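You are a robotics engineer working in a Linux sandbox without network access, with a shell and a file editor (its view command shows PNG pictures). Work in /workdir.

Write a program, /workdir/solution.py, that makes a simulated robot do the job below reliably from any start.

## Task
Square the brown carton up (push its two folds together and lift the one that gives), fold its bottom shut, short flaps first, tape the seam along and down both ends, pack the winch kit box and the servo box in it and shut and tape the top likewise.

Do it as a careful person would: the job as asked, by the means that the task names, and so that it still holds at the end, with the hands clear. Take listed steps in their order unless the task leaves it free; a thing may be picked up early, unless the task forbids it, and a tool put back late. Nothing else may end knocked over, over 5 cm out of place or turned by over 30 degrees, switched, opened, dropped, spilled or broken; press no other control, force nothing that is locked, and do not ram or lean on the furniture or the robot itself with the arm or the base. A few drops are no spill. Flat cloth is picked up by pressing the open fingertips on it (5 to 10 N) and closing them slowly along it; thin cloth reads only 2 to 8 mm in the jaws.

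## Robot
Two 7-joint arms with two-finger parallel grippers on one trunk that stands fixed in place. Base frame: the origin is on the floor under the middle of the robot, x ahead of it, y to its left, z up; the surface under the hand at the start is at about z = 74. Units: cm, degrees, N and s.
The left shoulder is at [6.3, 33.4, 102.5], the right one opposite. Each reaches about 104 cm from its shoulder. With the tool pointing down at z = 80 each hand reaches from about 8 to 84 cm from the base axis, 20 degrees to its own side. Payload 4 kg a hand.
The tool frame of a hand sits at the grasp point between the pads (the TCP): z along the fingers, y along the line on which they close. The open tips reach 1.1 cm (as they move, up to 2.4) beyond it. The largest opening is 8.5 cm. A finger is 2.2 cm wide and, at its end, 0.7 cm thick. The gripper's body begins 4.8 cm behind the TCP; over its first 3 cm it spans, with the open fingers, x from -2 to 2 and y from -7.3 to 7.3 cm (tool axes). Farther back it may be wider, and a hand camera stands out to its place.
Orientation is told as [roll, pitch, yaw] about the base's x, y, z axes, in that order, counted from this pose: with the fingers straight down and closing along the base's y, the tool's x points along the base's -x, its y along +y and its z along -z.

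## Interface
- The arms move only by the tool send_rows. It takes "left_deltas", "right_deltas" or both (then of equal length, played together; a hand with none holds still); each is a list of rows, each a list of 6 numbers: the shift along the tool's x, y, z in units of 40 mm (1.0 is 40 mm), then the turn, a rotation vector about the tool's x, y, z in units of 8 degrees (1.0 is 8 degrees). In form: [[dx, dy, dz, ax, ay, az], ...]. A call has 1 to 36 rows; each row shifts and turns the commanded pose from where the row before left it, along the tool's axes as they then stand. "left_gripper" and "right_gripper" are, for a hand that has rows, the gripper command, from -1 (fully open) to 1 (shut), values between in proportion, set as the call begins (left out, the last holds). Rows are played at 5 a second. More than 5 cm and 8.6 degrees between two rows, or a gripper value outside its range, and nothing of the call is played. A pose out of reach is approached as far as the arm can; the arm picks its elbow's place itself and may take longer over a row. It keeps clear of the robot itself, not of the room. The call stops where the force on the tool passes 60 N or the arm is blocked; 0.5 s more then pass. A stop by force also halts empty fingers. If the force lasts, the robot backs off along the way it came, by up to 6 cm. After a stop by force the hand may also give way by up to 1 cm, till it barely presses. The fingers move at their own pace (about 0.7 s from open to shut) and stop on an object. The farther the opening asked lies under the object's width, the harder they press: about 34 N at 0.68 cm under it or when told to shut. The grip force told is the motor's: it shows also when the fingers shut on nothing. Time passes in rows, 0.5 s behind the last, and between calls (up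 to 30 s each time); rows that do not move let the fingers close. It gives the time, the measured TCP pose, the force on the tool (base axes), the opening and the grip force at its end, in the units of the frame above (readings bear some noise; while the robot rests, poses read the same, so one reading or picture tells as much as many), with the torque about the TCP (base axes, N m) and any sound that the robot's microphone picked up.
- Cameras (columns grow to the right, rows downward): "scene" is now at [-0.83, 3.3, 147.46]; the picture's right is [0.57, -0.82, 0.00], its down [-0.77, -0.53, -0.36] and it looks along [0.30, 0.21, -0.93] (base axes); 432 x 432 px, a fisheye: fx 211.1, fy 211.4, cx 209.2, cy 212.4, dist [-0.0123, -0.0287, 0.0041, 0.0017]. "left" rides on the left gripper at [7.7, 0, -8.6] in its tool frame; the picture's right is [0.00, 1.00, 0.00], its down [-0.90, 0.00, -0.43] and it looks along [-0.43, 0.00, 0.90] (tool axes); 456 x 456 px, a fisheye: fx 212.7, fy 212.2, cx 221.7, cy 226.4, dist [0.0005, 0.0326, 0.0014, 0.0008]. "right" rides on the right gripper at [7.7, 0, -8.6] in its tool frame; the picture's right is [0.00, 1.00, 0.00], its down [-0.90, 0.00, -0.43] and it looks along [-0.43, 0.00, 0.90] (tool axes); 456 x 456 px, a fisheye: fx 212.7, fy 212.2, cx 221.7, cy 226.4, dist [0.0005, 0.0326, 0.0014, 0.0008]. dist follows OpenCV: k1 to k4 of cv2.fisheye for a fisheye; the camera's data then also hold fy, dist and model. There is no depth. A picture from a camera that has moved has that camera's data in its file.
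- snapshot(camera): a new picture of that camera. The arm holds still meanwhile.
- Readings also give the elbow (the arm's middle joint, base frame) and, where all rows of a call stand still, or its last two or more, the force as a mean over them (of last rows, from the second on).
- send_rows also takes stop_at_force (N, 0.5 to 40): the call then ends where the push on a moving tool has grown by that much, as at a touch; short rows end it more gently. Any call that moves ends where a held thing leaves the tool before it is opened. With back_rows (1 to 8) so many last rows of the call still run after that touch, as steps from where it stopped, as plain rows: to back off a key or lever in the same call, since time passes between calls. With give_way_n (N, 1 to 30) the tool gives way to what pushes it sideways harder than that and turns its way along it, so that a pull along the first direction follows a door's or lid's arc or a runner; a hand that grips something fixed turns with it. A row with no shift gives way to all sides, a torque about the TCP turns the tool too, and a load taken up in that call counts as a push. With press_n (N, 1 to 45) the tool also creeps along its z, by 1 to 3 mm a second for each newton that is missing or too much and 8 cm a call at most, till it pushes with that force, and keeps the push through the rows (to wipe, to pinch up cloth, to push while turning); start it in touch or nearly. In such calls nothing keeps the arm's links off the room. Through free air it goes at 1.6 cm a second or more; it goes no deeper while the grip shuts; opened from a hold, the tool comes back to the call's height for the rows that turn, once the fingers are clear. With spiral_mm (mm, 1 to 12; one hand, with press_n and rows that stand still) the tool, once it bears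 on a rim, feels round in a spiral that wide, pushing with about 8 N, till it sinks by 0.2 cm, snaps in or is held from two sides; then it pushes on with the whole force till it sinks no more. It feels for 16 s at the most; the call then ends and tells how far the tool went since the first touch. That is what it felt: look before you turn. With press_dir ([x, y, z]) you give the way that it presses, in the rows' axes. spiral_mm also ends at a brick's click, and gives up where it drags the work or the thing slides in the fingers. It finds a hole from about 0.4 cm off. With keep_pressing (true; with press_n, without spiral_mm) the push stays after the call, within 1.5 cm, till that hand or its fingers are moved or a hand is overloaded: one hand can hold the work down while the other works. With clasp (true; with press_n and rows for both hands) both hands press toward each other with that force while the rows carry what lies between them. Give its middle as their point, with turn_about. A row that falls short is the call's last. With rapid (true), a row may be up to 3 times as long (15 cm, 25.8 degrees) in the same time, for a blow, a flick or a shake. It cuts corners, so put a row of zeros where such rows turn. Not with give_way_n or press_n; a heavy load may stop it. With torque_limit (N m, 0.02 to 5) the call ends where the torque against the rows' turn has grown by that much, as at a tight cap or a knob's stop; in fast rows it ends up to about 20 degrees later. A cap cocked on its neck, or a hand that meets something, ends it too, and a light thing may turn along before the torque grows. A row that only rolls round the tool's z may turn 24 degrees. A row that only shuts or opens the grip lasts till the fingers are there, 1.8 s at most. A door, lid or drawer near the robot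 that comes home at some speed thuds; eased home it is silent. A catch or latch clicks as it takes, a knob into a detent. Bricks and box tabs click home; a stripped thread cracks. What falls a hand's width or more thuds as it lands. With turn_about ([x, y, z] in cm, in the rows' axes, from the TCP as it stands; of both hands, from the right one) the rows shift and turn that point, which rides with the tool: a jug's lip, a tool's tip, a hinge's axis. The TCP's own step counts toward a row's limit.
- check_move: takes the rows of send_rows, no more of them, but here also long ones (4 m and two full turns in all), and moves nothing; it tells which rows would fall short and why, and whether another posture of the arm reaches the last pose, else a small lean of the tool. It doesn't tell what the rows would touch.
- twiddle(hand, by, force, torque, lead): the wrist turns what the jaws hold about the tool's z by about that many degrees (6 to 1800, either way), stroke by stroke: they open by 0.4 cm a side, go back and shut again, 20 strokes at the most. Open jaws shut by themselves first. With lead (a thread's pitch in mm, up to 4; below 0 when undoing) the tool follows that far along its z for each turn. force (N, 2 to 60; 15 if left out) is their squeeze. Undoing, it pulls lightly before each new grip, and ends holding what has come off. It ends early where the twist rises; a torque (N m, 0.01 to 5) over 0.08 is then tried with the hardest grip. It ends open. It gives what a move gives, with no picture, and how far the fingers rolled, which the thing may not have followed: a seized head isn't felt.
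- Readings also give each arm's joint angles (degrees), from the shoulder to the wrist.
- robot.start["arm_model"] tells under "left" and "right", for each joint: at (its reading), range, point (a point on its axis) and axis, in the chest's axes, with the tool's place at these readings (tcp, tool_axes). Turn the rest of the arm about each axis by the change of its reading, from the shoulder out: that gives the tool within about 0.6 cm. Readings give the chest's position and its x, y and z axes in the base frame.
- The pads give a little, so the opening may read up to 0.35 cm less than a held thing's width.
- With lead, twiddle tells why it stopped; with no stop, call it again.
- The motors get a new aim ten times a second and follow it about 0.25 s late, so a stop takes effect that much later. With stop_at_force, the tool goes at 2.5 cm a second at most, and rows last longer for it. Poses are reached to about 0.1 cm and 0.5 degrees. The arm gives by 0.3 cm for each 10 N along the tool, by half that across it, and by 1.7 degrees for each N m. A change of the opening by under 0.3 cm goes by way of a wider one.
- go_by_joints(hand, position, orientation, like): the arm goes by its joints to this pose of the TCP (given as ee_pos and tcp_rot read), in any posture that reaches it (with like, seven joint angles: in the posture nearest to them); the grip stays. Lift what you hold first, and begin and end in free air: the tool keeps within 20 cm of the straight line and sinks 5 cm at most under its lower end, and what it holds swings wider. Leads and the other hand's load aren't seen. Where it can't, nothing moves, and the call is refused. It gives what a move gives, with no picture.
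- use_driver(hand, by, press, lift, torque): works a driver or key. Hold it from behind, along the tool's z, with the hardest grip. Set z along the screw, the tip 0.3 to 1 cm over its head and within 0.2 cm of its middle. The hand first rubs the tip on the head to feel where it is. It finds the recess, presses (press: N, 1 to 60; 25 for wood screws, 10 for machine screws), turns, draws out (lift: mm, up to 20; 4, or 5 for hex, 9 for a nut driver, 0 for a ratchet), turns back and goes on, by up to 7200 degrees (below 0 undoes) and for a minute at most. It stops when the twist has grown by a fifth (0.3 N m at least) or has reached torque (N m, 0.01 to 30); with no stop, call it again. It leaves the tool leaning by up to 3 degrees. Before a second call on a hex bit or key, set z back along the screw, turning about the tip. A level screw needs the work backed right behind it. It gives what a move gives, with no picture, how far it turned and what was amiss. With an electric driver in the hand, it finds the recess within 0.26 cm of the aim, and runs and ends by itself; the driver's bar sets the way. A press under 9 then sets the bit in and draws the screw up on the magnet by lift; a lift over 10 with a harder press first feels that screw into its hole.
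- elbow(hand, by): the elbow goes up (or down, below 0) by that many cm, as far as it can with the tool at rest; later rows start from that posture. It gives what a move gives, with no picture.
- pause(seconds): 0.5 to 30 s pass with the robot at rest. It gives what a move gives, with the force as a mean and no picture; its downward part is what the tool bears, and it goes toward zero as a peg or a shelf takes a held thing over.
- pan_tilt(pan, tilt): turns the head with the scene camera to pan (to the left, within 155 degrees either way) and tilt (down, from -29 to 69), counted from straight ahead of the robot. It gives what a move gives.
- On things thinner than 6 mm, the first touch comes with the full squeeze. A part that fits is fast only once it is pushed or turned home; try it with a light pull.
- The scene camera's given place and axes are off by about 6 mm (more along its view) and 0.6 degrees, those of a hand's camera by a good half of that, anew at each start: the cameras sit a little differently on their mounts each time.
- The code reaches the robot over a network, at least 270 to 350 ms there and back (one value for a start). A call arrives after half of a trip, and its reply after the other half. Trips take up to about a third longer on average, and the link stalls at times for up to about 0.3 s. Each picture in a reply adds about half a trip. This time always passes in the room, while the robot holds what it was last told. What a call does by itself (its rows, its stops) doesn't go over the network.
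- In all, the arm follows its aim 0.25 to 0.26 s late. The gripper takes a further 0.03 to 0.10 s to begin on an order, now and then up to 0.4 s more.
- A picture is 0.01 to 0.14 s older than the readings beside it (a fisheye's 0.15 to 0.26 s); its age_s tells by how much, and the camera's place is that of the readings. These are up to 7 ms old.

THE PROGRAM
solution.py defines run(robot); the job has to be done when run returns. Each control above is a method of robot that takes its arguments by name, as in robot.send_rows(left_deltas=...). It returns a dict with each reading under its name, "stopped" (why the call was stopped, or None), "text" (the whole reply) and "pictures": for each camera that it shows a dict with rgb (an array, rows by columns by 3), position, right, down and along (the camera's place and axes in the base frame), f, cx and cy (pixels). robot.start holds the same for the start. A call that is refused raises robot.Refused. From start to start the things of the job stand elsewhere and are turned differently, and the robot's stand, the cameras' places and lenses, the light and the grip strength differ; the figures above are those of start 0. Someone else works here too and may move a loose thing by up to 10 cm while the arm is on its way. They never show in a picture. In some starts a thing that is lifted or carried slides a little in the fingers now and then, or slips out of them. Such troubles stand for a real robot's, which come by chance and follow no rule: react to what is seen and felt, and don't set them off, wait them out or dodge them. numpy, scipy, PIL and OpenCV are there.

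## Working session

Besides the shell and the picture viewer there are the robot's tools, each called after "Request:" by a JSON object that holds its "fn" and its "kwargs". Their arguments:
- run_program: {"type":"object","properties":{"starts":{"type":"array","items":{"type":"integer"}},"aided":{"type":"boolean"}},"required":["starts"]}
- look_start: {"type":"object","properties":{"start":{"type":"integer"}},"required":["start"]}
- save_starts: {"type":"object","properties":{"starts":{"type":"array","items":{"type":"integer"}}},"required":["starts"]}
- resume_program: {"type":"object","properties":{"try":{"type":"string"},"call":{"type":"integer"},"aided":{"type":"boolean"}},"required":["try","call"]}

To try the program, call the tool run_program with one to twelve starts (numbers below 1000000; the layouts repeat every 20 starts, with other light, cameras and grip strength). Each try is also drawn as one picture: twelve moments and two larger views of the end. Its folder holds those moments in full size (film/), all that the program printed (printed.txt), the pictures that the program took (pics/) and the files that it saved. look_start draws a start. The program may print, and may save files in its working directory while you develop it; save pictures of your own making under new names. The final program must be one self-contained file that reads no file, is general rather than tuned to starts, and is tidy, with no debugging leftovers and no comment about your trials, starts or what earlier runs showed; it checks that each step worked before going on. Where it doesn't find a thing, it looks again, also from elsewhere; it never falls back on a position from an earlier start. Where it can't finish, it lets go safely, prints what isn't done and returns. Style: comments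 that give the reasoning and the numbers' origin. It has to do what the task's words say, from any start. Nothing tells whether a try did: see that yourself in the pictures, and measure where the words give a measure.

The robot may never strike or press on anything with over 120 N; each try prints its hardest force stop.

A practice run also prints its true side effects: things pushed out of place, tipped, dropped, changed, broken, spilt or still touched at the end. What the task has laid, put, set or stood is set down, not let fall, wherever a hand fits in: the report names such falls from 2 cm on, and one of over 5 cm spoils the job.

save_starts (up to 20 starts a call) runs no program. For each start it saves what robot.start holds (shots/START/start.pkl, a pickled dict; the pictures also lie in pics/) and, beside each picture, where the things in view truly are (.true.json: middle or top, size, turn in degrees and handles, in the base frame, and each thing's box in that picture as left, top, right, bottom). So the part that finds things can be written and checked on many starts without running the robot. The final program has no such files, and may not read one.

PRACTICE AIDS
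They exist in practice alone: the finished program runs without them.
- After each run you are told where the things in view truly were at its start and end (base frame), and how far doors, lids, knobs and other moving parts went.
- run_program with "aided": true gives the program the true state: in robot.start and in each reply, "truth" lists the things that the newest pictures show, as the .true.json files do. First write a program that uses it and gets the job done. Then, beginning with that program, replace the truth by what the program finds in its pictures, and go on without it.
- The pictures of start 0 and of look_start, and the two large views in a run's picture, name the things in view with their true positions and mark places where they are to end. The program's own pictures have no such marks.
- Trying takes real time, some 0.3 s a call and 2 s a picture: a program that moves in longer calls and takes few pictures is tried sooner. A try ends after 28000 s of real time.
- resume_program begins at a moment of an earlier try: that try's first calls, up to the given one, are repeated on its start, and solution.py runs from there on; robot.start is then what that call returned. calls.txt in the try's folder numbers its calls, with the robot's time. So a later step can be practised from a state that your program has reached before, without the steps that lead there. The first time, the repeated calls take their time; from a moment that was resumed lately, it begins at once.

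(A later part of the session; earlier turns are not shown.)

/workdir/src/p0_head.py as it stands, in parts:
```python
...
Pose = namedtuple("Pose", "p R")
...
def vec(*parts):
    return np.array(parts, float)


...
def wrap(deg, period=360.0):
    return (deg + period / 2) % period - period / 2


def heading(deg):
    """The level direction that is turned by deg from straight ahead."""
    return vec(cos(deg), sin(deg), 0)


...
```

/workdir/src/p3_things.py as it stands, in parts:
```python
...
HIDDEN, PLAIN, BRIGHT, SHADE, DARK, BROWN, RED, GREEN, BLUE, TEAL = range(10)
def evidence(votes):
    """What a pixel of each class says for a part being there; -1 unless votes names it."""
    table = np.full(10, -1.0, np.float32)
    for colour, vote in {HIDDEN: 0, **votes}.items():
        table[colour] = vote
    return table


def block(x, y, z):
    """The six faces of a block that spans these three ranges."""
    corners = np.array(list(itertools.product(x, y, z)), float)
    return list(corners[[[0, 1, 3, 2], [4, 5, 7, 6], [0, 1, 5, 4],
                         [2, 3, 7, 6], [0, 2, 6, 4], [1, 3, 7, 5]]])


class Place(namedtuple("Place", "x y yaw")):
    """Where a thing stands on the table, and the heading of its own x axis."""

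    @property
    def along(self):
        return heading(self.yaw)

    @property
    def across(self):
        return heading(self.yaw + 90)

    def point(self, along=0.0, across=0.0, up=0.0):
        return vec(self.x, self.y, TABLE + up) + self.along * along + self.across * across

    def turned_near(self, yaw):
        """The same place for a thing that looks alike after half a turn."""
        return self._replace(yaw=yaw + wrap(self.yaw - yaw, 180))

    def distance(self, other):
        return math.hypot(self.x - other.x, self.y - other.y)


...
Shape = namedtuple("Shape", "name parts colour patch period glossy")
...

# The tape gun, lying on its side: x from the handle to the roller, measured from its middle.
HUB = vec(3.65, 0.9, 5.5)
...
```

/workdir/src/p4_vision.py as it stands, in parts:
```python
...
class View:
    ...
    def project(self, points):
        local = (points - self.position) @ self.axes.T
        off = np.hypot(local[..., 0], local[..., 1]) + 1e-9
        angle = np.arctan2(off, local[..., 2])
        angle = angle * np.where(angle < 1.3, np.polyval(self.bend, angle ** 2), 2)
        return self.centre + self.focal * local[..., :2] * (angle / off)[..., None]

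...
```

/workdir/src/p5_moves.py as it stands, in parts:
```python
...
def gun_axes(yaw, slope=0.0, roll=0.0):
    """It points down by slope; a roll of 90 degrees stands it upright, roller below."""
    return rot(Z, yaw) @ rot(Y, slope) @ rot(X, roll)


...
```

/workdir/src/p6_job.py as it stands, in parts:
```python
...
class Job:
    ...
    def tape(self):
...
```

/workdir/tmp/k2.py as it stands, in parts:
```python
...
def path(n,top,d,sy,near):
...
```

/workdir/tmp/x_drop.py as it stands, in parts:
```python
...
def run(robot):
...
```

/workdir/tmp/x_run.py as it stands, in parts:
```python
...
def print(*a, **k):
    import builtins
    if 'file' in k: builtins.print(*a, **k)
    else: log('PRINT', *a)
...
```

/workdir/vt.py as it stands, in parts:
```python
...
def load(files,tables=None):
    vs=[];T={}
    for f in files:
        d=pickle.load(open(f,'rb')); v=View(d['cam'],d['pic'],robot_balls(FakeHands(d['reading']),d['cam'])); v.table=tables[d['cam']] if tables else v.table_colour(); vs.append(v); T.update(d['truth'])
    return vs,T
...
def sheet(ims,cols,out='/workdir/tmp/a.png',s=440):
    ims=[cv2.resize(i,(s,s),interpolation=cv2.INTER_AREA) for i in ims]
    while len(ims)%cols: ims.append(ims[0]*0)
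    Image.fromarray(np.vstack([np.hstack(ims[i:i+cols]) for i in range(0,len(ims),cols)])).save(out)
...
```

Request:
{"fn": "run_program", "kwargs": {"starts": [0,12,34,17], "aided": true}}

```text
start 0: the program ran to its end; ended at 51 s after 22 calls; force stops 0; side effects: none; picture: runs/066_start0/film.png
truly, at the start (base frame, cm): brown carton middle [58.1, 0.0, 74.2], turned -113.0 degrees; winch kit box middle [68.1, 20.4, 76.2], turned -49.0 degrees; brown carton inside top [54.0, 1.8, 81.8], turned -113.0 degrees; servo box middle [49.6, 26.9, 75.8], turned -49.0 degrees; brown carton back bottom flap middle [44.1, -10.3, 75.1], turned to 0.0 degrees (shut 90.0, open 0.0); brown carton back wall middle [52.3, -13.8, 75.1], turned to 178.0 degrees (shut 90.0, open 0.0); brown carton front bottom flap middle [49.9, 3.5, 74.2], turned to 0.0 degrees (shut 90.0, open 0.0); brown carton back top flap middle [60.4, -17.2, 75.1], turned to 0.0 degrees (shut 90.0, open 0.0); brown carton left bottom flap middle [51.7, 6.6, 74.8], turned to 0.0 degrees (shut 90.0, open 0.0); brown carton left wall middle [59.5, 3.3, 74.8], turned to 2.0 degrees (shut 90.0, open 0.0); brown carton front top flap middle [66.3, -3.4, 74.2], turned to 0.0 degrees (shut 90.0, open 0.0); brown carton left top flap middle [67.3, 0.0, 74.8], turned to 0.0 degrees (shut 90.0, open 0.0); teal club t-shirt middle [85.1, 33.1, 77.8]; red tape gun middle [54.3, -36.1, 76.9], turned -14.0 degrees
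truly, at the end (base frame, cm): brown carton middle [58.1, 0.0, 74.2], turned -113.0 degrees; winch kit box middle [68.1, 20.4, 76.2], turned -49.0 degrees; brown carton inside top [54.0, 1.8, 81.8], turned -113.0 degrees; servo box middle [49.6, 26.9, 75.8], turned -49.0 degrees; brown carton left bottom flap middle [51.7, 6.6, 74.8], turned to 0.0 degrees (shut 90.0, open 0.0); brown carton front bottom flap middle [49.9, 3.5, 74.2], turned to 0.0 degrees (shut 90.0, open 0.0); brown carton left wall middle [59.5, 3.3, 74.8], turned to 2.0 degrees (shut 90.0, open 0.0); brown carton right wall middle [50.9, -17.0, 74.4], turned to 2.0 degrees (shut 90.0, open 0.0); brown carton right top flap middle [58.7, -20.3, 74.4], turned to -0.0 degrees (shut 90.0, open 0.0); brown carton back bottom flap middle [44.1, -10.3, 75.1], turned to 0.0 degrees (shut 90.0, open 0.0); brown carton right bottom flap middle [43.1, -13.7, 74.4], turned to -0.0 degrees (shut 90.0, open 0.0); brown carton back wall middle [52.3, -13.8, 75.1], turned to 178.0 degrees (shut 90.0, open 0.0); red tape gun middle [60.1, -59.7, 76.7], turned -179.0 degrees; brown carton back top flap middle [60.4, -17.2, 75.1], turned to 0.0 degrees (shut 90.0, open 0.0); brown carton left top flap middle [67.3, 0.0, 74.8], turned to 0.0 degrees (shut 90.0, open 0.0); brown carton front top flap middle [66.3, -3.4, 74.2], turned to 0.0 degrees (shut 90.0, open 0.0)
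truly, parts that move: brown carton back bottom flap turns from 90 (shut) to 0 (open) degrees: 0 at the start, 0 to 0 on the way, 0 at the end; brown carton back wall turns from 90 (shut) to 0 (open) degrees: 178 at the start, 178 to 178 on the way, 178 at the end; brown carton front bottom flap turns from 90 (shut) to 0 (open) degrees: 0 at the start, 0 to 0 on the way, 0 at the end; brown carton back top flap turns from 90 (shut) to 0 (open) degrees: 0 at the start, 0 to 0 on the way, 0 at the end; brown carton left bottom flap turns from 90 (shut) to 0 (open) degrees: 0 at the start, 0 to 0 on the way, 0 at the end; brown carton left wall turns from 90 (shut) to 0 (open) degrees: 2 at the start, 2 to 2 on the way, 2 at the end; brown carton front top flap turns from 90 (shut) to 0 (open) degrees: 0 at the start, 0 to 0 on the way, 0 at the end; brown carton left top flap turns from 90 (shut) to 0 (open) degrees: 0 at the start, 0 to 0 on the way, 0 at the end

start 12: the program ran to its end; ended at 68 s after 25 calls; force stops 0; side effects: none; picture: runs/066_start12/film.png
truly, at the start (base frame, cm): brown carton middle [45.1, -6.7, 74.2], turned -95.0 degrees; winch kit box middle [37.9, 28.0, 76.2], turned 30.0 degrees; brown carton inside top [40.6, -6.3, 81.8], turned -95.0 degrees; servo box middle [63.9, 11.1, 75.8], turned 85.0 degrees; brown carton back top flap middle [52.7, -22.4, 75.1], turned to 0.0 degrees (shut 90.0, open 0.0); brown carton back wall middle [43.8, -21.6, 75.1], turned to 178.0 degrees (shut 90.0, open 0.0); brown carton front top flap middle [53.9, -7.4, 74.2], turned to 0.0 degrees (shut 90.0, open 0.0); brown carton left top flap middle [53.8, -3.9, 74.8], turned to 0.0 degrees (shut 90.0, open 0.0); brown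 carton back bottom flap middle [35.0, -20.9, 75.1], turned to 0.0 degrees (shut 90.0, open 0.0); brown carton left wall middle [45.4, -3.2, 74.8], turned to 2.0 degrees (shut 90.0, open 0.0); brown carton front bottom flap middle [36.2, -6.0, 74.2], turned to 0.0 degrees (shut 90.0, open 0.0); brown carton left bottom flap middle [36.9, -2.5, 74.8], turned to 0.0 degrees (shut 90.0, open 0.0); carton leaflet middle [82.1, -16.5, 87.3], turned -84.0 degrees; red tape gun middle [48.0, -48.9, 76.9], turned 14.0 degrees; teal club t-shirt middle [80.1, 28.1, 77.8]
truly, at the end (base frame, cm): brown carton middle [41.1, -1.9, 74.2], turned -75.0 degrees; winch kit box middle [37.9, 28.0, 76.2], turned 30.0 degrees; brown carton inside top [36.8, -3.0, 81.8], turned -75.0 degrees; servo box middle [63.9, 11.1, 75.8], turned 85.0 degrees; red tape gun middle [52.0, -27.4, 79.2], turned -67.0 degrees; brown carton left top flap middle [48.4, 3.7, 74.8], turned to 0.1 degrees (shut 90.0, open 0.0); brown carton left wall middle [40.2, 1.5, 74.8], turned to 2.0 degrees (shut 90.0, open 0.0); brown carton front top flap middle [49.7, 0.4, 74.2], turned to 0.1 degrees (shut 90.0, open 0.0); brown carton left bottom flap middle [32.0, -0.6, 74.8], turned to 0.0 degrees (shut 90.0, open 0.0); brown carton right bottom flap middle [37.6, -21.9, 74.5], turned to 0.3 degrees (shut 90.0, open 0.0); brown carton right wall middle [45.8, -19.8, 74.4], turned to 2.0 degrees (shut 90.0, open 0.0); brown carton front bottom flap middle [32.5, -4.1, 74.2], turned to 0.1 degrees (shut 90.0, open 0.0); brown carton back bottom flap middle [36.3, -18.6, 75.1], turned to 0.0 degrees (shut 90.0, open 0.0); brown carton back wall middle [44.9, -16.4, 75.1], turned to 178.0 degrees (shut 90.0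, open 0.0); brown carton back top flap middle [53.5, -14.1, 75.1], turned to 0.2 degrees (shut 90.0, open 0.0)
truly, parts that move: brown carton back top flap turns from 90 (shut) to 0 (open) degrees: 0 at the start, 0 to 0.2 on the way, 0.2 at the end; brown carton back wall turns from 90 (shut) to 0 (open) degrees: 178 at the start, 178 to 178 on the way, 178 at the end; brown carton front top flap turns from 90 (shut) to 0 (open) degrees: 0 at the start, 0 to 0.1 on the way, 0.1 at the end; brown carton left top flap turns from 90 (shut) to 0 (open) degrees: 0 at the start, 0 to 0.1 on the way, 0.1 at the end; brown carton back bottom flap turns from 90 (shut) to 0 (open) degrees: 0 at the start, 0 to 0 on the way, 0 at the end; brown carton left wall turns from 90 (shut) to 0 (open) degrees: 2 at the start, 2 to 2 on the way, 2 at the end; brown carton front bottom flap turns from 90 (shut) to 0 (open) degrees: 0 at the start, 0 to 0.1 on the way, 0.1 at the end; brown carton left bottom flap turns from 90 (shut) to 0 (open) degrees: 0 at the start, 0 to 0 on the way, 0 at the end

start 34: the program ran to its end; ended at 68 s after 24 calls; force stops 0; side effects: none; picture: runs/066_start34/film.png
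truly, at the start (base frame, cm): brown carton middle [43.9, -7.2, 74.2], turned -89.0 degrees; winch kit box middle [36.8, 18.1, 76.2], turned 114.0 degrees; brown carton inside top [39.4, -7.2, 81.8], turned -89.0 degrees; servo box middle [49.4, 14.4, 75.8], turned -34.0 degrees; brown carton back wall middle [44.1, -22.2, 75.1], turned to 178.0 degrees (shut 90.0, open 0.0); brown carton back bottom flap middle [35.2, -22.3, 75.1], turned to 0.0 degrees (shut 90.0, open 0.0); brown carton back top flap middle [53.0, -22.0, 75.1], turned to 0.0 degrees (shut 90.0, open 0.0); brown carton left wall middle [43.8, -3.7, 74.8], turned to 2.0 degrees (shut 90.0, open 0.0); brown carton front bottom flap middle [35.0, -7.3, 74.2], turned to 0.0 degrees (shut 90.0, open 0.0); brown carton left bottom flap middle [35.4, -3.8, 74.8], turned to 0.0 degrees (shut 90.0, open 0.0); brown carton front top flap middle [52.8, -7.0, 74.2], turned to 0.0 degrees (shut 90.0, open 0.0); brown carton left top flap middle [52.3, -3.5, 74.8], turned to 0.0 degrees (shut 90.0, open 0.0); carton leaflet middle [70.9, -12.9, 87.3], turned -84.0 degrees; teal club t-shirt middle [75.1, 28.1, 77.8]; red tape gun middle [46.9, -45.5, 76.9], turned 10.0 degrees
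truly, at the end (base frame, cm): brown carton middle [45.1, -2.1, 74.2], turned -98.0 degrees; winch kit box middle [36.8, 18.1, 76.2], turned 114.0 degrees; brown carton inside top [40.7, -1.5, 81.8], turned -98.0 degrees; servo box middle [49.4, 14.4, 75.8], turned -34.0 degrees; red tape gun middle [59.0, -33.1, 80.5], turned -158.0 degrees; brown carton left wall middle [45.6, 1.4, 74.8], turned to 2.0 degrees (shut 90.0, open 0.0); brown carton left bottom flap middle [37.1, 2.5, 74.8], turned to 0.3 degrees (shut 90.0, open 0.0); brown carton left top flap middle [54.0, 0.3, 74.8], turned to 0.3 degrees (shut 90.0, open 0.0); brown carton front bottom flap middle [36.3, -0.9, 74.2], turned to 0.1 degrees (shut 90.0, open 0.0); brown carton front top flap middle [53.9, -3.3, 74.2], turned to 0.0 degrees (shut 90.0, open 0.0); brown carton right wall middle [42.6, -20.5, 74.4], turned to 2.0 degrees (shut 90.0, open 0.0); brown carton back wall middle [43.1, -17.0, 75.1], turned to 178.0 degrees (shut 90.0, open 0.0); brown carton back top flap middle [51.9, -18.1, 75.1], turned to 0.2 degrees (shut 90.0, open 0.0); brown carton right bottom flap middle [34.2, -19.3, 74.4], turned to 0.1 degrees (shut 90.0, open 0.0); brown carton back bottom flap middle [34.3, -15.8, 75.1], turned to 0.2 degrees (shut 90.0, open 0.0)
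truly, parts that move: brown carton back wall turns from 90 (shut) to 0 (open) degrees: 178 at the start, 178 to 178 on the way, 178 at the end; brown carton back bottom flap turns from 90 (shut) to 0 (open) degrees: 0 at the start, 0 to 0.2 on the way, 0.2 at the end; brown carton back top flap turns from 90 (shut) to 0 (open) degrees: 0 at the start, 0 to 0.2 on the way, 0.2 at the end; brown carton left wall turns from 90 (shut) to 0 (open) degrees: 2 at the start, 2 to 2 on the way, 2 at the end; brown carton front bottom flap turns from 90 (shut) to 0 (open) degrees: 0 at the start, 0 to 0.1 on the way, 0.1 at the end; brown carton left bottom flap turns from 90 (shut) to 0 (open) degrees: 0 at the start, 0 to 0.3 on the way, 0.3 at the end; brown carton front top flap turns from 90 (shut) to 0 (open) degrees: 0 at the start, 0 to 0 on the way, 0 at the end; brown carton left top flap turns from 90 (shut) to 0 (open) degrees: 0 at the start, 0 to 0.3 on the way, 0.3 at the end

start 17: the program ran to its end; ended at 132 s after 55 calls; force stops 0; side effects: none; picture: runs/066_start17/film.png
truly, at the start (base frame, cm): brown carton middle [47.3, -1.3, 74.2], turned -87.0 degrees; winch kit box middle [42.7, 25.1, 76.2], turned -82.0 degrees; brown carton inside top [42.8, -1.6, 81.8], turned -87.0 degrees; servo box middle [55.1, 17.3, 75.8], turned 2.0 degrees; brown carton back wall middle [48.2, -16.3, 75.1], turned to 178.0 degrees (shut 90.0, open 0.0); brown carton back bottom flap middle [39.3, -16.8, 75.1], turned to 0.0 degrees (shut 90.0, open 0.0); brown carton back top flap middle [57.1, -15.7, 75.1], turned to 0.0 degrees (shut 90.0, open 0.0); brown carton front bottom flap middle [38.4, -1.9, 74.2], turned to 0.0 degrees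 (shut 90.0, open 0.0); brown carton left wall middle [47.1, 2.2, 74.8], turned to 2.0 degrees (shut 90.0, open 0.0); brown carton left bottom flap middle [38.6, 1.7, 74.8], turned to 0.0 degrees (shut 90.0, open 0.0); brown carton front top flap middle [56.1, -0.8, 74.2], turned to 0.0 degrees (shut 90.0, open 0.0); brown carton left top flap middle [55.5, 2.7, 74.8], turned to 0.0 degrees (shut 90.0, open 0.0); carton leaflet middle [77.7, -10.1, 87.3], turned -99.0 degrees; teal club t-shirt middle [80.1, 33.1, 77.8]; red tape gun middle [53.7, -43.4, 76.9], turned 4.0 degrees
truly, at the end (base frame, cm): brown carton middle [47.9, -1.6, 74.2], turned -88.0 degrees; winch kit box middle [42.7, 25.1, 76.2], turned -82.0 degrees; brown carton inside top [43.4, -1.8, 81.9], turned -88.0 degrees; servo box middle [55.1, 17.3, 75.8], turned 2.0 degrees; brown carton left wall middle [47.8, 1.9, 74.8], turned to 2.0 degrees (shut 90.0, open 0.0); brown carton left bottom flap middle [39.3, 1.6, 74.8], turned to 0.1 degrees (shut 90.0, open 0.0); brown carton left top flap middle [56.2, 2.1, 74.8], turned to -0.1 degrees (shut 90.0, open 0.0); red tape gun middle [69.0, -44.0, 79.0], turned 165.0 degrees; brown carton front bottom flap middle [39.0, -1.9, 74.2], turned to 0.3 degrees (shut 90.0, open 0.0); brown carton front top flap middle [56.7, -1.4, 74.2], turned to 0.5 degrees (shut 90.0, open 0.0); brown carton right wall middle [48.4, -20.1, 74.4], turned to 2.0 degrees (shut 90.0, open 0.0); brown carton right bottom flap middle [39.9, -20.4, 74.4], turned to -0.1 degrees (shut 90.0, open 0.0); brown carton back wall middle [48.3, -16.6, 75.1], turned to 178.0 degrees (shut 90.0, open 0.0); brown carton back bottom flap middle [39.4, -16.9, 75.1], turned to 0.5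 degrees (shut 90.0, open 0.0); brown carton right top flap middle [56.9, -19.9, 74.4], turned to 0.2 degrees (shut 90.0, open 0.0); brown carton back top flap middle [57.2, -16.3, 75.1], turned to 0.0 degrees (shut 90.0, open 0.0)
truly, parts that move: brown carton back wall turns from 90 (shut) to 0 (open) degrees: 178 at the start, 178 to 178 on the way, 178 at the end; brown carton back bottom flap turns from 90 (shut) to 0 (open) degrees: 0 at the start, 0 to 0.5 on the way, 0.5 at the end; brown carton back top flap turns from 90 (shut) to 0 (open) degrees: 0 at the start, 0 to 0 on the way, 0 at the end; brown carton front bottom flap turns from 90 (shut) to 0 (open) degrees: 0 at the start, 0 to 0.3 on the way, 0.3 at the end; brown carton left wall turns from 90 (shut) to 0 (open) degrees: 2 at the start, 2 to 2 on the way, 2 at the end; brown carton left bottom flap turns from 90 (shut) to 0 (open) degrees: 0 at the start, 0 to 0.1 on the way, 0.1 at the end; brown carton front top flap turns from 90 (shut) to 0 (open) degrees: 0 at the start, 0 to 0.5 on the way, 0.5 at the end; brown carton left top flap turns from 90 (shut) to 0 (open) degrees: 0 at the start, -0.1 to 0 on the way, -0.1 at the end
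```

```bash
cd /workdir && for s in 0 12 34 17; do echo $s; grep -v look runs/066_start$s/log.txt | sed "s/'name': 'red tape gun', //; s/'size': \[30.7, 12.5, 5.8\], //" | cut -c1-230; done; python3 - <<'EOF'
import glob,pickle,subprocess
fs=[];ims=[]
import numpy as np
from PIL import Image
for s in (0,12,34,17):
    f=sorted(glob.glob(f'runs/066_start{s}/v*_d*_scene.pkl'))[-1]; c=pickle.load(open(f,'rb'))['truth']['red tape gun']['centre']
    g=sorted(glob.glob(f'runs/066_start{s}/v*_d*_left.pkl'))[-1]
    subprocess.run(['./zoomv.py','tmp/q.png','20','320','1',','.join(map(str,c)),f,g]); ims.append(np.array(Image.open('tmp/q.png')))
Image.fromarray(np.hstack(ims)).save('tmp/z.png')
EOF
```

```text
0
0 DROP row 5/12 roller z 13 {'centre': [60.1, -59.7, 76.7], 'yaw': -179.0, 'tilt': 176, 'foot_top_z': [72.7, 80.8], 'handles': [[69.5, -61.2, 76.1]]}
  sign 1 merit -inf turn -15.333509500968376
TROUBLE the right hand cannot reach [ 74. -61.  89.]
12
0 DROP row 3/12 roller z 10 {'centre': [52.0, -27.4, 79.2], 'yaw': -67.0, 'tilt': 90, 'foot_top_z': [68.7, 89.7], 'handles': [[48.3, -18.7, 78.1]]}
34
0 DROP row 11/12 roller z 24 {'centre': [59.0, -33.1, 80.5], 'yaw': -158.0, 'tilt': 90, 'foot_top_z': [73.4, 87.5], 'handles': [[67.5, -29.5, 82.7]]}
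17
0 DROP row 3/12 roller z 10 {'centre': [45.4, -33.5, 76.9], 'yaw': -32.0, 'tilt': 0, 'foot_top_z': [74.0, 79.8], 'handles': [[36.6, -29.9, 76.9]]}
  sign 1 merit 7.687127243975112 turn 36.54160630551837
  grip 2.16 7.3
  hang {'centre': [59.4, -42.5, 89.5], 'yaw': 162.0, 'tilt': 92, 'foot_top_z': [74.0, 105.0], 'handles': [[58.9, -44.1, 98.9]]} [ 57.34 -43.11 104.72] [-0.9  0.  -4.3]
  over {'centre': [70.6, -42.1, 89.6], 'yaw': -154.0, 'tilt': 92, 'foot_top_z': [74.1, 105.2], 'handles': [[71.1, -43.7, 99.0]]} [ 69.25 -43.71 104.82] [ 0.7  0.5 -3.7]
  down [ 0.5 -0.2 -1.4]
  RESULT {'centre': [56.1, -46.0, 76.9], 'yaw': -5.0, 'tilt': 0, 'foot_top_z': [74.0, 79.8], 'handles': [[46.7, -46.9, 76.9]]} Place(x=np.float64(54.00077352305588), y=np.float64(-43.26584958692024), yaw=np.float64(4.5416063055183
1 DROP row 5/12 roller z 13 {'centre': [69.0, -44.0, 79.0], 'yaw': 165.0, 'tilt': 90, 'foot_top_z': [68.0, 90.1], 'handles': [[78.1, -46.4, 77.5]]}
```

View /workdir/tmp/z.png

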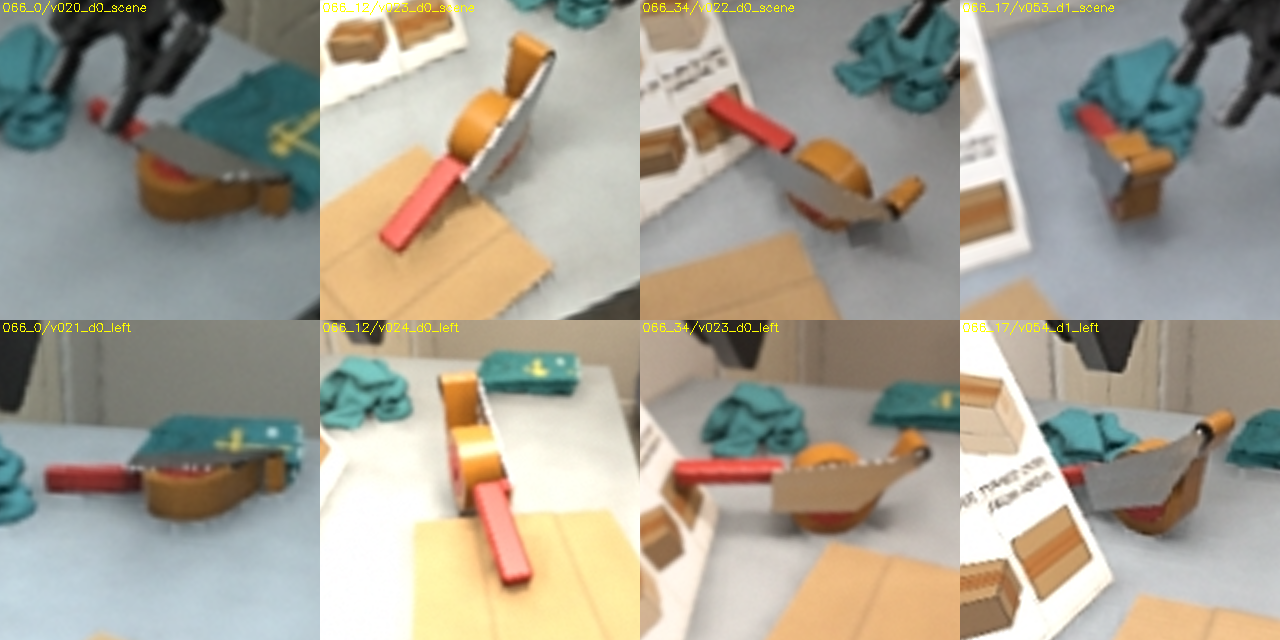

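```bash
cd /workdir && cp -r src old/src_064 && python3 - <<'EOF'
import re
p='src/p3_things.py'; s=open(p).read()
a=s.index('# The tape gun, lying on its side')
s=s[:a]+'''# The tape gun lies on its side plate: x from the handle to the roller, measured from its middle.
HANDLE_PART = (evidence({RED: 1, DARK: 0, BRIGHT: -0.5, BROWN: -0.5}),
               block((-15.35, -2.6), (-2.8, -0.6), (1.4, 4.4)))
HUB_PART = (evidence({RED: 1, DARK: 0, BRIGHT: -0.3}), [disc(3.8, 5.5)])
GUN = Shape("tape gun", [HANDLE_PART, HUB_PART], RED, (4.5, 16), 360, False)


def fallen_gun(hub_shows):
    """The gun seen from its hub's or its plate's side. Its tape is about as brown as card,
    so it counts for less than the red parts."""
    rims = disc(5.4, 0.5), disc(5.4, 5.3)
    tread = [np.array([*rims[0][[i - 1, i]], *rims[1][[i, i - 1]]]) for i in range(len(rims[0]))]
    roll = (0.4 * evidence({BROWN: 1, DARK: 0, RED: 0}), [*rims, *tread])
    plate = (evidence(dict.fromkeys(range(10), 0.0) | {RED: -1}),
             [np.array([[-3.5, -3, 0], [14.5, -6.4, 0], [15, -4.4, 0], [5, 2.4, 0], [-3.5, 2.4, 0]])])
    face = [HUB_PART] if hub_shows else [(HUB_PART[0], [disc(3.8, 0.4)]), plate]
    return GUN._replace(parts=[roll, HANDLE_PART, *face])
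'''
s=s.replace('''class Place(''','''def disc(radius, z):
    """A circle about the axis of the gun's roll of tape."""
    return np.array([vec(3.65, 0.9, z) + radius * heading(a) for a in range(0, 360, 20)])


class Place(''')
open(p,'w').write(s)
EOF
cat >> vt.py <<'EOF'
def views(d,files):
    sts=sorted(glob.glob(d+'/state*.pkl'))
    vs,T=load(files)
    return vs,T
def gun_pose(t):
    c=np.array(t['centre']); h=np.array(t['handles'][0])
    def R(v): return gun_axes(*v)
    def cost(v):
        r=R(v); return np.sum((r@vec(-9.3,-1.7,0)-(h-c))**2)+((math.degrees(math.acos(np.clip(r[2,2],-1,1)))-t['tilt'])/6)**2+(wrap(v[0]-t['yaw'])/6*math.hypot(r[0,0],r[1,0]))**2
    b=min((minimize(cost,[t['yaw'],0,ro],method='Nelder-Mead') for ro in (0,90,180,-90)),key=lambda m:m.fun)
    return Pose(c-R(b.x)@vec(0,0,2.9),R(b.x)),b.x,b.fun
def drawp(v,shape,P,im=None,sc=1):
    im=v.rgb.copy() if im is None else im
    im=cv2.resize(im,None,fx=sc,fy=sc,interpolation=cv2.INTER_CUBIC)
    for _,faces in shape.parts:
        for f in faces[:6] if len(faces)<=6 else faces[:2]:
            pts=np.vstack([np.linspace(a,b,4) for a,b in zip(f,np.roll(f,-1,0))])@P.R.T+P.p
            cv2.polylines(im,[np.rint(((v.project(pts)+.5)*sc-.5)*16).astype(np.int32)],True,(255,0,255),1,cv2.LINE_AA,4)
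    return im
def around(v,im,p,sc,size=330):
    c=(v.project(p)*sc).astype(int); im=np.pad(im,((size,size),(size,size),(0,0)))
    c=np.clip(c,0,im.shape[0]-2*size)+size
    return im[c[1]-size//2:c[1]+size//2,c[0]-size//2:c[0]+size//2]
EOF
cat > tmp/t2.py <<'EOF'
import sys; sys.path.insert(0,'/workdir')
from vt import *
ims=[]
for s in (0,12,34,17):
    fs=sorted(glob.glob(f'runs/066_start{s}/v*_d*.pkl'))[-3:]
    vs,T=load(fs); P,a,f=gun_pose(T['red tape gun']); print(s,a,f)
    for v in vs:
        sh=fallen_gun((v.position-P.p)@P.R[:,2]>2.9); sc=3 if v.camera!='right' else 1
        ims.append(around(v,drawp(v,sh,P,sc=sc),P.p,sc))
sheet([ims[i*3+j] for j in range(3) for i in range(4)],4,s=330)
EOF
python3 tmp/t2.py
```

```text
0 [-178.85   -3.23  177.64] 0.008284381791602683
12 [-66.98 -17.   -90.  ] 0.004087701937238562
34 [-157.51   23.77   89.91] 0.012202421405938264
17 [165.12 -19.42 -89.98] 0.0063956578216321225
```

View /workdir/tmp/a.png

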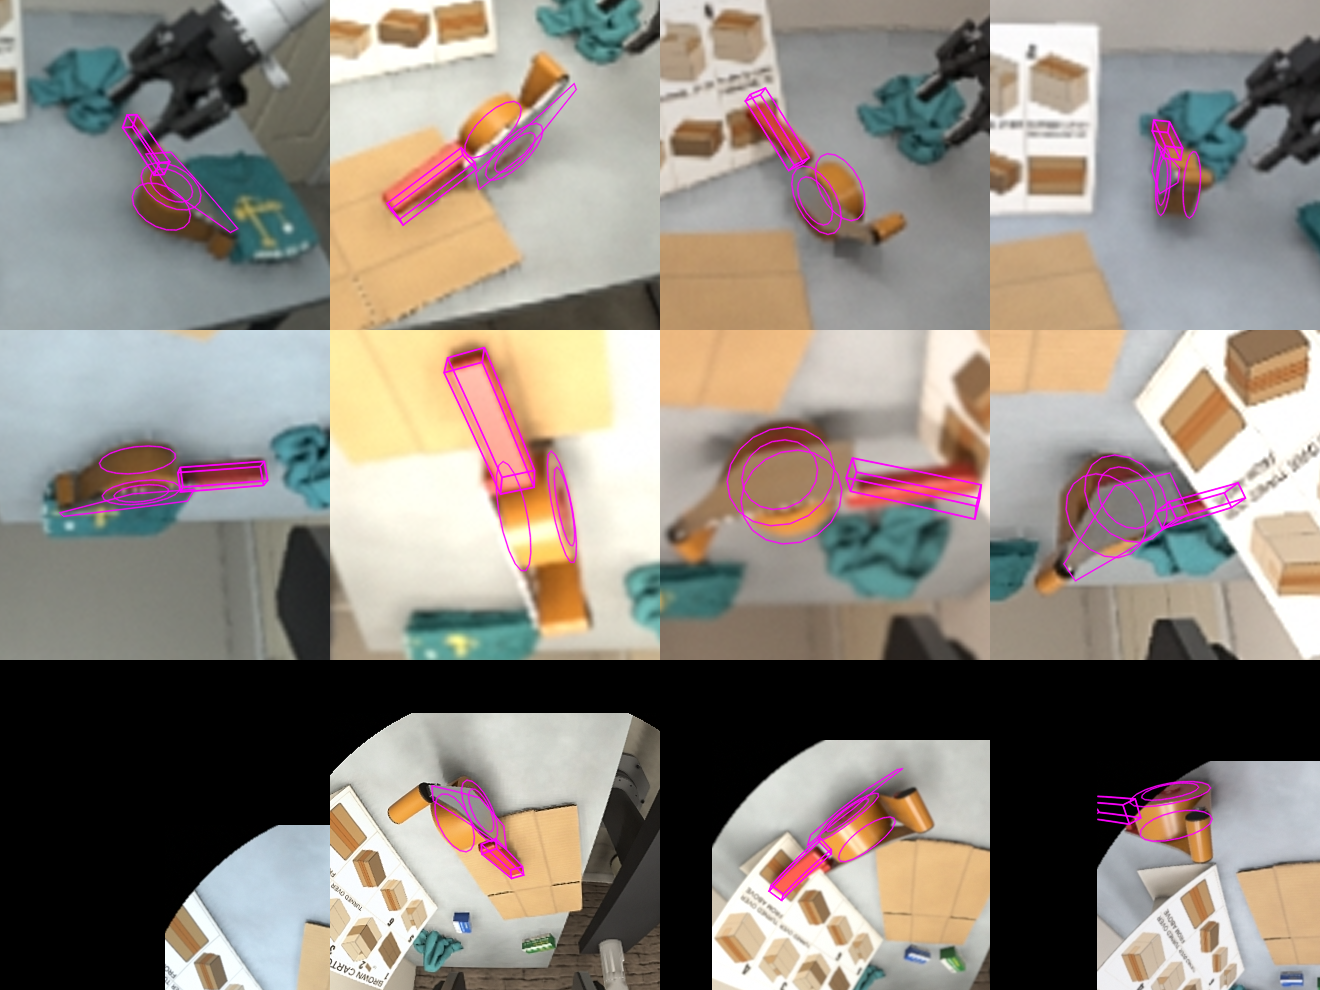

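```bash
cd /workdir && ls && wc -l src/*.py && cat src/p0*.py src/p1*.py src/p2*.py
```

```text
bd.sh
chk.py
crop.py
dev
dry.py
last.sh
lg.py
lg.sh
mk.sh
mont.py
old
pics
rs.py
runs
sheet.py
shots
smoke.py
solution.py
src
start0
tmp
verr.py
vt.py
zoomv.py
   47 src/hook.py
  116 src/p0_head.py
   97 src/p1_arm.py
  162 src/p2_hands.py
  128 src/p3_things.py
  293 src/p4_vision.py
  153 src/p5_moves.py
  743 src/p6_job.py
   15 src/x_break.py
   13 src/x_cam.py
   49 src/x_job.py
    7 src/x_survey.py
 1823 total
"""Erect a flat carton, tape its bottom, pack two boxes in it and tape its top.

Units are cm, degrees and N; places are in the robot's base frame.
"""
import itertools
import math
from collections import namedtuple

import cv2
import numpy as np
from scipy.optimize import minimize
from scipy.spatial.transform import Rotation

X, Y, Z = np.eye(3)
LEFT, RIGHT = BOTH = ("left", "right")
SIDE = {LEFT: 1.0, RIGHT: -1.0}
TABLE = 74.0

Pose = namedtuple("Pose", "p R")


class Trouble(Exception):
    """A step did not go as planned; the caller may clear the hands and try again."""


# ------------------------------------------------------------------ geometry

def vec(*parts):
    return np.array(parts, float)


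def unit(v):
    return np.asarray(v, float) / np.linalg.norm(v)


def sin(deg):
    return math.sin(math.radians(deg))


def cos(deg):
    return math.cos(math.radians(deg))


def wrap(deg, period=360.0):
    return (deg + period / 2) % period - period / 2


def heading(deg):
    """The level direction that is turned by deg from straight ahead."""
    return vec(cos(deg), sin(deg), 0)


def at_height(p, z):
    return vec(p[0], p[1], z)


def rot(axis, deg):
    x, y, z = axis
    c, s = cos(deg), sin(deg)
    k = 1 - c
    return np.array([[c + x * x * k, x * y * k - z * s, x * z * k + y * s],
                     [y * x * k + z * s, c + y * y * k, y * z * k - x * s],
                     [z * x * k - y * s, z * y * k + x * s, c + z * z * k]])


def turn_of(R):
    """Rotation vector of R, in degrees."""
    v = vec(R[2, 1] - R[1, 2], R[0, 2] - R[2, 0], R[1, 0] - R[0, 1]) / 2
    s, c = np.linalg.norm(v), (np.trace(R) - 1) / 2
    if s < 1e-4:
        return np.degrees(v) if c > 0 else Rotation.from_matrix(R).as_rotvec(degrees=True)
    return v / s * math.degrees(math.atan2(s, c))


def frame(z, x):
    """Tool axes with the fingers along z and the camera's side as near to x as can be."""
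    z = unit(z)
    x = unit(x - z * (x @ z))
    return np.column_stack([x, np.cross(z, x), z])


def leaning(inward, deg):
    """Tool axes with the fingers pointing down and by deg inward, the camera outside."""
    return frame(inward * sin(deg) - Z * cos(deg), -inward * cos(deg) - Z * sin(deg))


def shifted(pose, by):
    return Pose(pose.p + by, pose.R)


def between(a, b, step=4.0, turn=7.5, pivot=np.zeros(3)):
    """Poses from a (left out) to b; the point pivot (tool axes) goes in a straight line."""
    twist = turn_of(a.R.T @ b.R)
    angle = np.linalg.norm(twist)
    start, end = a.p + a.R @ pivot, b.p + b.R @ pivot
    way = np.linalg.norm(end - start) + math.radians(angle) * np.linalg.norm(pivot)
    count = max(1, math.ceil(way / step - 1e-6), math.ceil(angle / turn - 1e-6))
    poses = []
    for u in np.arange(1, count + 1) / count:
        R = a.R @ rot(twist / angle, angle * u) if angle > 1e-6 else b.R
        poses.append(Pose(start + (end - start) * u - R @ pivot, R))
    return poses


def through(*poses, **pace):
    return [pose for a, b in zip(poses, poses[1:]) for pose in between(a, b, **pace)]


def apart(a, b):
    """How far two poses differ; 2.5 degrees count like 1 cm."""
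    return np.linalg.norm(a.p - b.p) + np.linalg.norm(turn_of(a.R.T @ b.R)) / 2.5


def nearest(path, pose):
    return int(np.argmin([apart(step, pose) for step in path]))


# ---------------------------------------------------------------- kinematics

class Arm:
    """One arm's kinematics, used to choose a posture that lasts through a whole step."""

    def __init__(self, start, hand):
        model, chest = start["arm_model"][hand], np.array(start["chest position"])
        self.side = SIDE[hand]
        self.zero = np.array(model["at"])
        self.low, self.high = np.array(model["range"]).T
        self.points = np.array(model["point"]) + chest
        self.axes = np.array([unit(axis) for axis in model["axis"]])
        tool_x, _, tool_z = np.array(model["tool_axes"])
        self.tool = Pose(np.array(model["tcp"]) + chest, frame(tool_z, tool_x))

    def forward(self, q):
        """The tool's pose, and a point and the direction of each joint's axis."""
        R, shift = np.eye(3), np.zeros(3)
        points, axes = np.empty((7, 3)), np.empty((7, 3))
        for i, angle in enumerate(q - self.zero):
            points[i], axes[i] = R @ self.points[i] + shift, R @ self.axes[i]
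            R = R @ rot(self.axes[i], angle)
            shift = points[i] - R @ self.points[i]
        return Pose(R @ self.tool.p + shift, R @ self.tool.R), points, axes

    def solve(self, pose, q, rounds=12):
        """Least joint motion from q to the pose, which is how the robot follows rows.

        Gives the angles, the joint points and the Jacobian, or None if out of reach.
        """
        for _ in range(rounds):
            tool, points, axes = self.forward(q)
            # Lengths count in units of the hand's 30 cm, to weigh like angles.
            error = np.r_[(pose.p - tool.p) / 30, np.radians(turn_of(pose.R @ tool.R.T))]
            J = np.vstack([np.cross(axes, tool.p - points).T / 30, axes.T])
            size = np.linalg.norm(error)
            if size < 3e-3:
                return q, points, J
            step = J.T @ np.linalg.solve(J @ J.T + 1e-3 * np.eye(6), error)
            q = q + np.degrees(step) * min(1.0, 0.5 / size)
        return None

    def margin(self, q):
        return min(np.min(q - self.low), np.min(self.high - q))

    def postures(self, pose):
        """Postures at the pose, with the elbow swung round step by step."""
        seeds = (vec(0, 35, swing, 90, 0, 70, 0) for swing in (0, -60, 60))
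        first = next(filter(None, (self.solve(pose, q, 60) for q in seeds)), None)
        found = [first[0]] if first else []
        for way in (1, -1) if first else ():
            q, _, J = first
            idle = np.linalg.svd(J)[2][-1] * way
            for _ in range(22):
                result = self.solve(pose, q + 14 * idle)
                if not result or result[1][3, 2] < TABLE + 20:
                    break
                q, _, J = result
                new = np.linalg.svd(J)[2][-1]
                idle = new if new @ idle > 0 else -new
                found.append(q)
        # Half turns of the joints on both sides of a hinge mirror that hinge's angle.
        found = [q if q[1] > 0 else q * [1, -1, 1, 1, 1, 1, 1] + [180, 0, 180, 0, 0, 0, 0]
                 for q in found]
        found = [q if q[5] > 0 else q * [1, 1, 1, 1, 1, -1, 1] + [0, 0, 0, 0, 180, 0, 180]
                 for q in found]
        return [q for q in map(wrap, found) if self.margin(q) > 1]

    def elbow_room(self, elbow):
        """The elbow stays up, clear of the head and of the other arm. The left one also stays
        within the robot's own width, for a wall may stand on that side. Scaled like degrees."""
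        ahead, out, up = elbow * [1, self.side, 1]
        return min(1.5 * (up - 95), 1.5 * (out - 8), 2 * ahead + 10,
                   4 * (44 - out) if self.side > 0 else math.inf)

    def merit(self, q, path):
        """How well a posture lasts along a path; about the least joint margin in degrees."""
        worst = 25.0
        for pose in path:
            result = self.solve(pose, q)
            if not result:
                return -math.inf
            q, points, _ = result
            worst = min(worst, self.margin(q), self.elbow_room(points[3]))
        return worst

    def plan(self, path, now, as_is):
        """The best merit and its posture at the path's start; None where rows do as well."""
        def worth(q):
            # On the way there all joints turn evenly, and the elbow bulges out.
            way = min(self.elbow_room(self.forward(step)[1][3]) for step in np.linspace(now, q, 7)[1:])
            return min(self.merit(q, path), 2 * way + 10) - 0.012 * np.abs(q - now).sum()
        best = max(self.postures(path[0]), key=worth, default=None)
        if best is None or worth(best) <= as_is + 2:
            return as_is, None
        return self.merit(best, path), best

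# -------------------------------------------------------------------- motion

DOWN = np.diag([-1.0, 1.0, -1.0])     # tool axes at roll, pitch and yaw 0
OPEN, SHUT = 8.5, 0.0


def tip_length(gap):
    """How far the fingertips reach beyond the TCP; they swing back as they open."""
    return float(np.interp(gap, [0, 3, 5, 7, 8.5], [2.4, 2.3, 2.05, 1.6, 1.1]))


def putting(point, R, part):
    """The pose with axes R that puts a part of the hand (tool axes) at the point."""
    return Pose(point - R @ part, R)


class Hands:
    """Moves the hands along poses in the base frame and keeps the newest readings."""

    def __init__(self, robot):
        self.robot = robot
        self.reading = robot.start
        self.arm = {hand: Arm(robot.start, hand) for hand in BOTH}
        self.aim = {hand: self.pose(hand) for hand in BOTH}
        self.loaded = set()           # hands that hold something
        self.heard = []

    def pose(self, hand):
        angles = self.reading[hand + "_tcp_rot"]
        return Pose(vec(*self.reading[hand + "_ee_pos"]),
                    Rotation.from_euler("xyz", angles, degrees=True).as_matrix() @ DOWN)

    def force(self, hand):
        return vec(*self.reading[hand + "_wrist_force"])

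    def gap(self, hand):
        return self.reading[hand + "_finger_gap"]

    def joints(self, hand):
        return vec(*self.reading[hand + "_joint angles"])

    def call(self, name, keep=(), **arguments):
        """Calls the robot. Hands not named in keep take their next rows from where they are."""
        try:
            self.reading = getattr(self.robot, name)(**arguments)
        except self.robot.Refused as refusal:
            raise Trouble(f"{name} was refused: {refusal}") from None
        for hand in BOTH:
            if hand not in keep or self.reading["stopped"]:
                self.aim[hand] = self.pose(hand)
        self.heard += [line for line in self.reading["text"].splitlines() if "heard" in line]
        return self.reading["stopped"]

    def count(self, sound):
        return sum(line.count(sound) for line in self.heard)

    def at_rest(self, hand):
        """Once a push is off, the hand is where it aims."""
        self.aim[hand] = self.pose(hand)

    def rows(self, hand, path):
        poses = [self.aim[hand]] + path
        return [np.r_[a.R.T @ (b.p - a.p) / 4, turn_of(a.R.T @ b.R) / 8].tolist()
                for a, b in zip(poses, poses[1:])]

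    def play(self, paths, gaps=None, **options):
        """Plays a path for one hand or both. Tells whether a wanted touch ended it."""
        count = max(map(len, paths.values()))
        paths = {hand: path + path[-1:] * (count - len(path)) for hand, path in paths.items()}
        feeling = "press_n" in options
        arguments = {hand + "_deltas": self.rows(hand, path[:36]) for hand, path in paths.items()}
        for hand, gap in (gaps or {}).items():
            arguments[hand + "_gripper"] = 1 - 2 * gap / OPEN
        stopped = self.call("send_rows", keep=() if feeling else paths, **arguments, **options)
        # Whatever is carried here is over 2 cm thick.
        emptied = {hand for hand in self.loaded if self.gap(hand) < 1.2}
        if emptied:
            self.loaded -= emptied
            raise Trouble("the load slipped out of the hand")
        if stopped and "left the tool" in stopped:
            # Empty fingers that come off a surface give this stop too: go on.
            return self.play({hand: self.rest_of(hand, path) for hand, path in paths.items()},
                             gaps, **options)
        if stopped:
            if "stop_at_force" in options:
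                return True
            raise Trouble(stopped)
        for hand, path in paths.items() if not feeling else ():
            self.aim[hand] = path[:36][-1]
            miss = np.linalg.norm(self.pose(hand).p - self.aim[hand].p)
            # Unloaded, the hand is where it aims, so the sum of the rows cannot drift.
            if miss > 2.5 or hand not in self.loaded and np.linalg.norm(self.force(hand)) < 2.5:
                self.aim[hand] = self.pose(hand)
            if miss > 2.5:
                raise Trouble(f"the {hand} hand fell {miss:.0f} cm short")
        if count > 36:
            return self.play({hand: path[36:] for hand, path in paths.items()}, **options)
        return False

    def follow(self, paths, **options):
        """Makes the steps of these paths from wherever pressing has taken each hand."""
        for first in range(0, len(next(iter(paths.values()))) - 1, 36):
            self.aim.update({hand: path[first] for hand, path in paths.items()})
            self.play({hand: path[first + 1:first + 37] for hand, path in paths.items()}, **options)
            if any(apart(path[:first + 37][-1], self.pose(hand)) > 6 for hand, path in paths.items()):
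                raise Trouble("the hands have strayed from their way")

    def rest_of(self, hand, path):
        here = self.aim[hand]
        index = nearest(path, here)
        return between(here, path[index]) + path[index + 1:]

    def move(self, goals, gaps=None, step=4.0, turn=7.5, **options):
        """Moves each hand straight to its goal, or through its list of goals."""
        paths = {hand: through(self.aim[hand], *(goal if isinstance(goal, list) else [goal]),
                               step=step, turn=turn) for hand, goal in goals.items()}
        return self.play(paths, gaps, **options)

    def shift(self, shifts, **options):
        return self.move({hand: shifted(self.aim[hand], by) for hand, by in shifts.items()},
                         **options)

    def jaws(self, gaps):
        self.play({hand: [self.aim[hand]] for hand in gaps}, gaps)

    def press(self, hand, path, direction, force, **options):
        """Follows the path while pushing along direction (base axes) with that force."""
        self.play({hand: path}, press_n=force,
                  press_dir=(self.aim[hand].R.T @ direction).tolist(), **options)

    def lasting(self, hand, poses):
        """How well the present posture lasts through these poses, and the best posture for them."""
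        arm, now = self.arm[hand], self.joints(hand)
        path = poses[:1] + through(*poses, step=9, turn=18)
        as_is = arm.merit(now, between(self.aim[hand], poses[0], 9, 18) + path)
        # 12 degrees of margin cover what the robot's own choice of elbow adds.
        return (as_is, None) if as_is >= 12 else arm.plan(path, now, as_is)

    def reach(self, plans, gaps=None):
        """Takes each hand to the first of its poses, in a posture that lasts through the rest.

        Rows are preferred: they go straight, while a move by the joints swings out.
        """
        for hand, poses in plans.items():
            merit, posture = self.lasting(hand, poses)
            if merit == -math.inf:
                raise Trouble(f"the {hand} hand cannot reach {np.round(poses[0].p)}")
            if posture is not None:
                angles = Rotation.from_matrix(poses[0].R @ DOWN).as_euler("xyz", degrees=True)
                stopped = self.call("go_by_joints", hand=hand, position=poses[0].p.tolist(),
                                    orientation=angles.tolist(), like=posture.tolist())
                if stopped:
                    raise Trouble(stopped)
        self.move({hand: poses[0] for hand, poses in plans.items()}, gaps)

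    def reaches(self, hand, path):
        return "(row" not in self.robot.check_move(**{hand + "_deltas": self.rows(hand, path)})["text"]

    def picture(self, camera):
        return self.robot.snapshot(camera=camera)["pictures"][camera]
```

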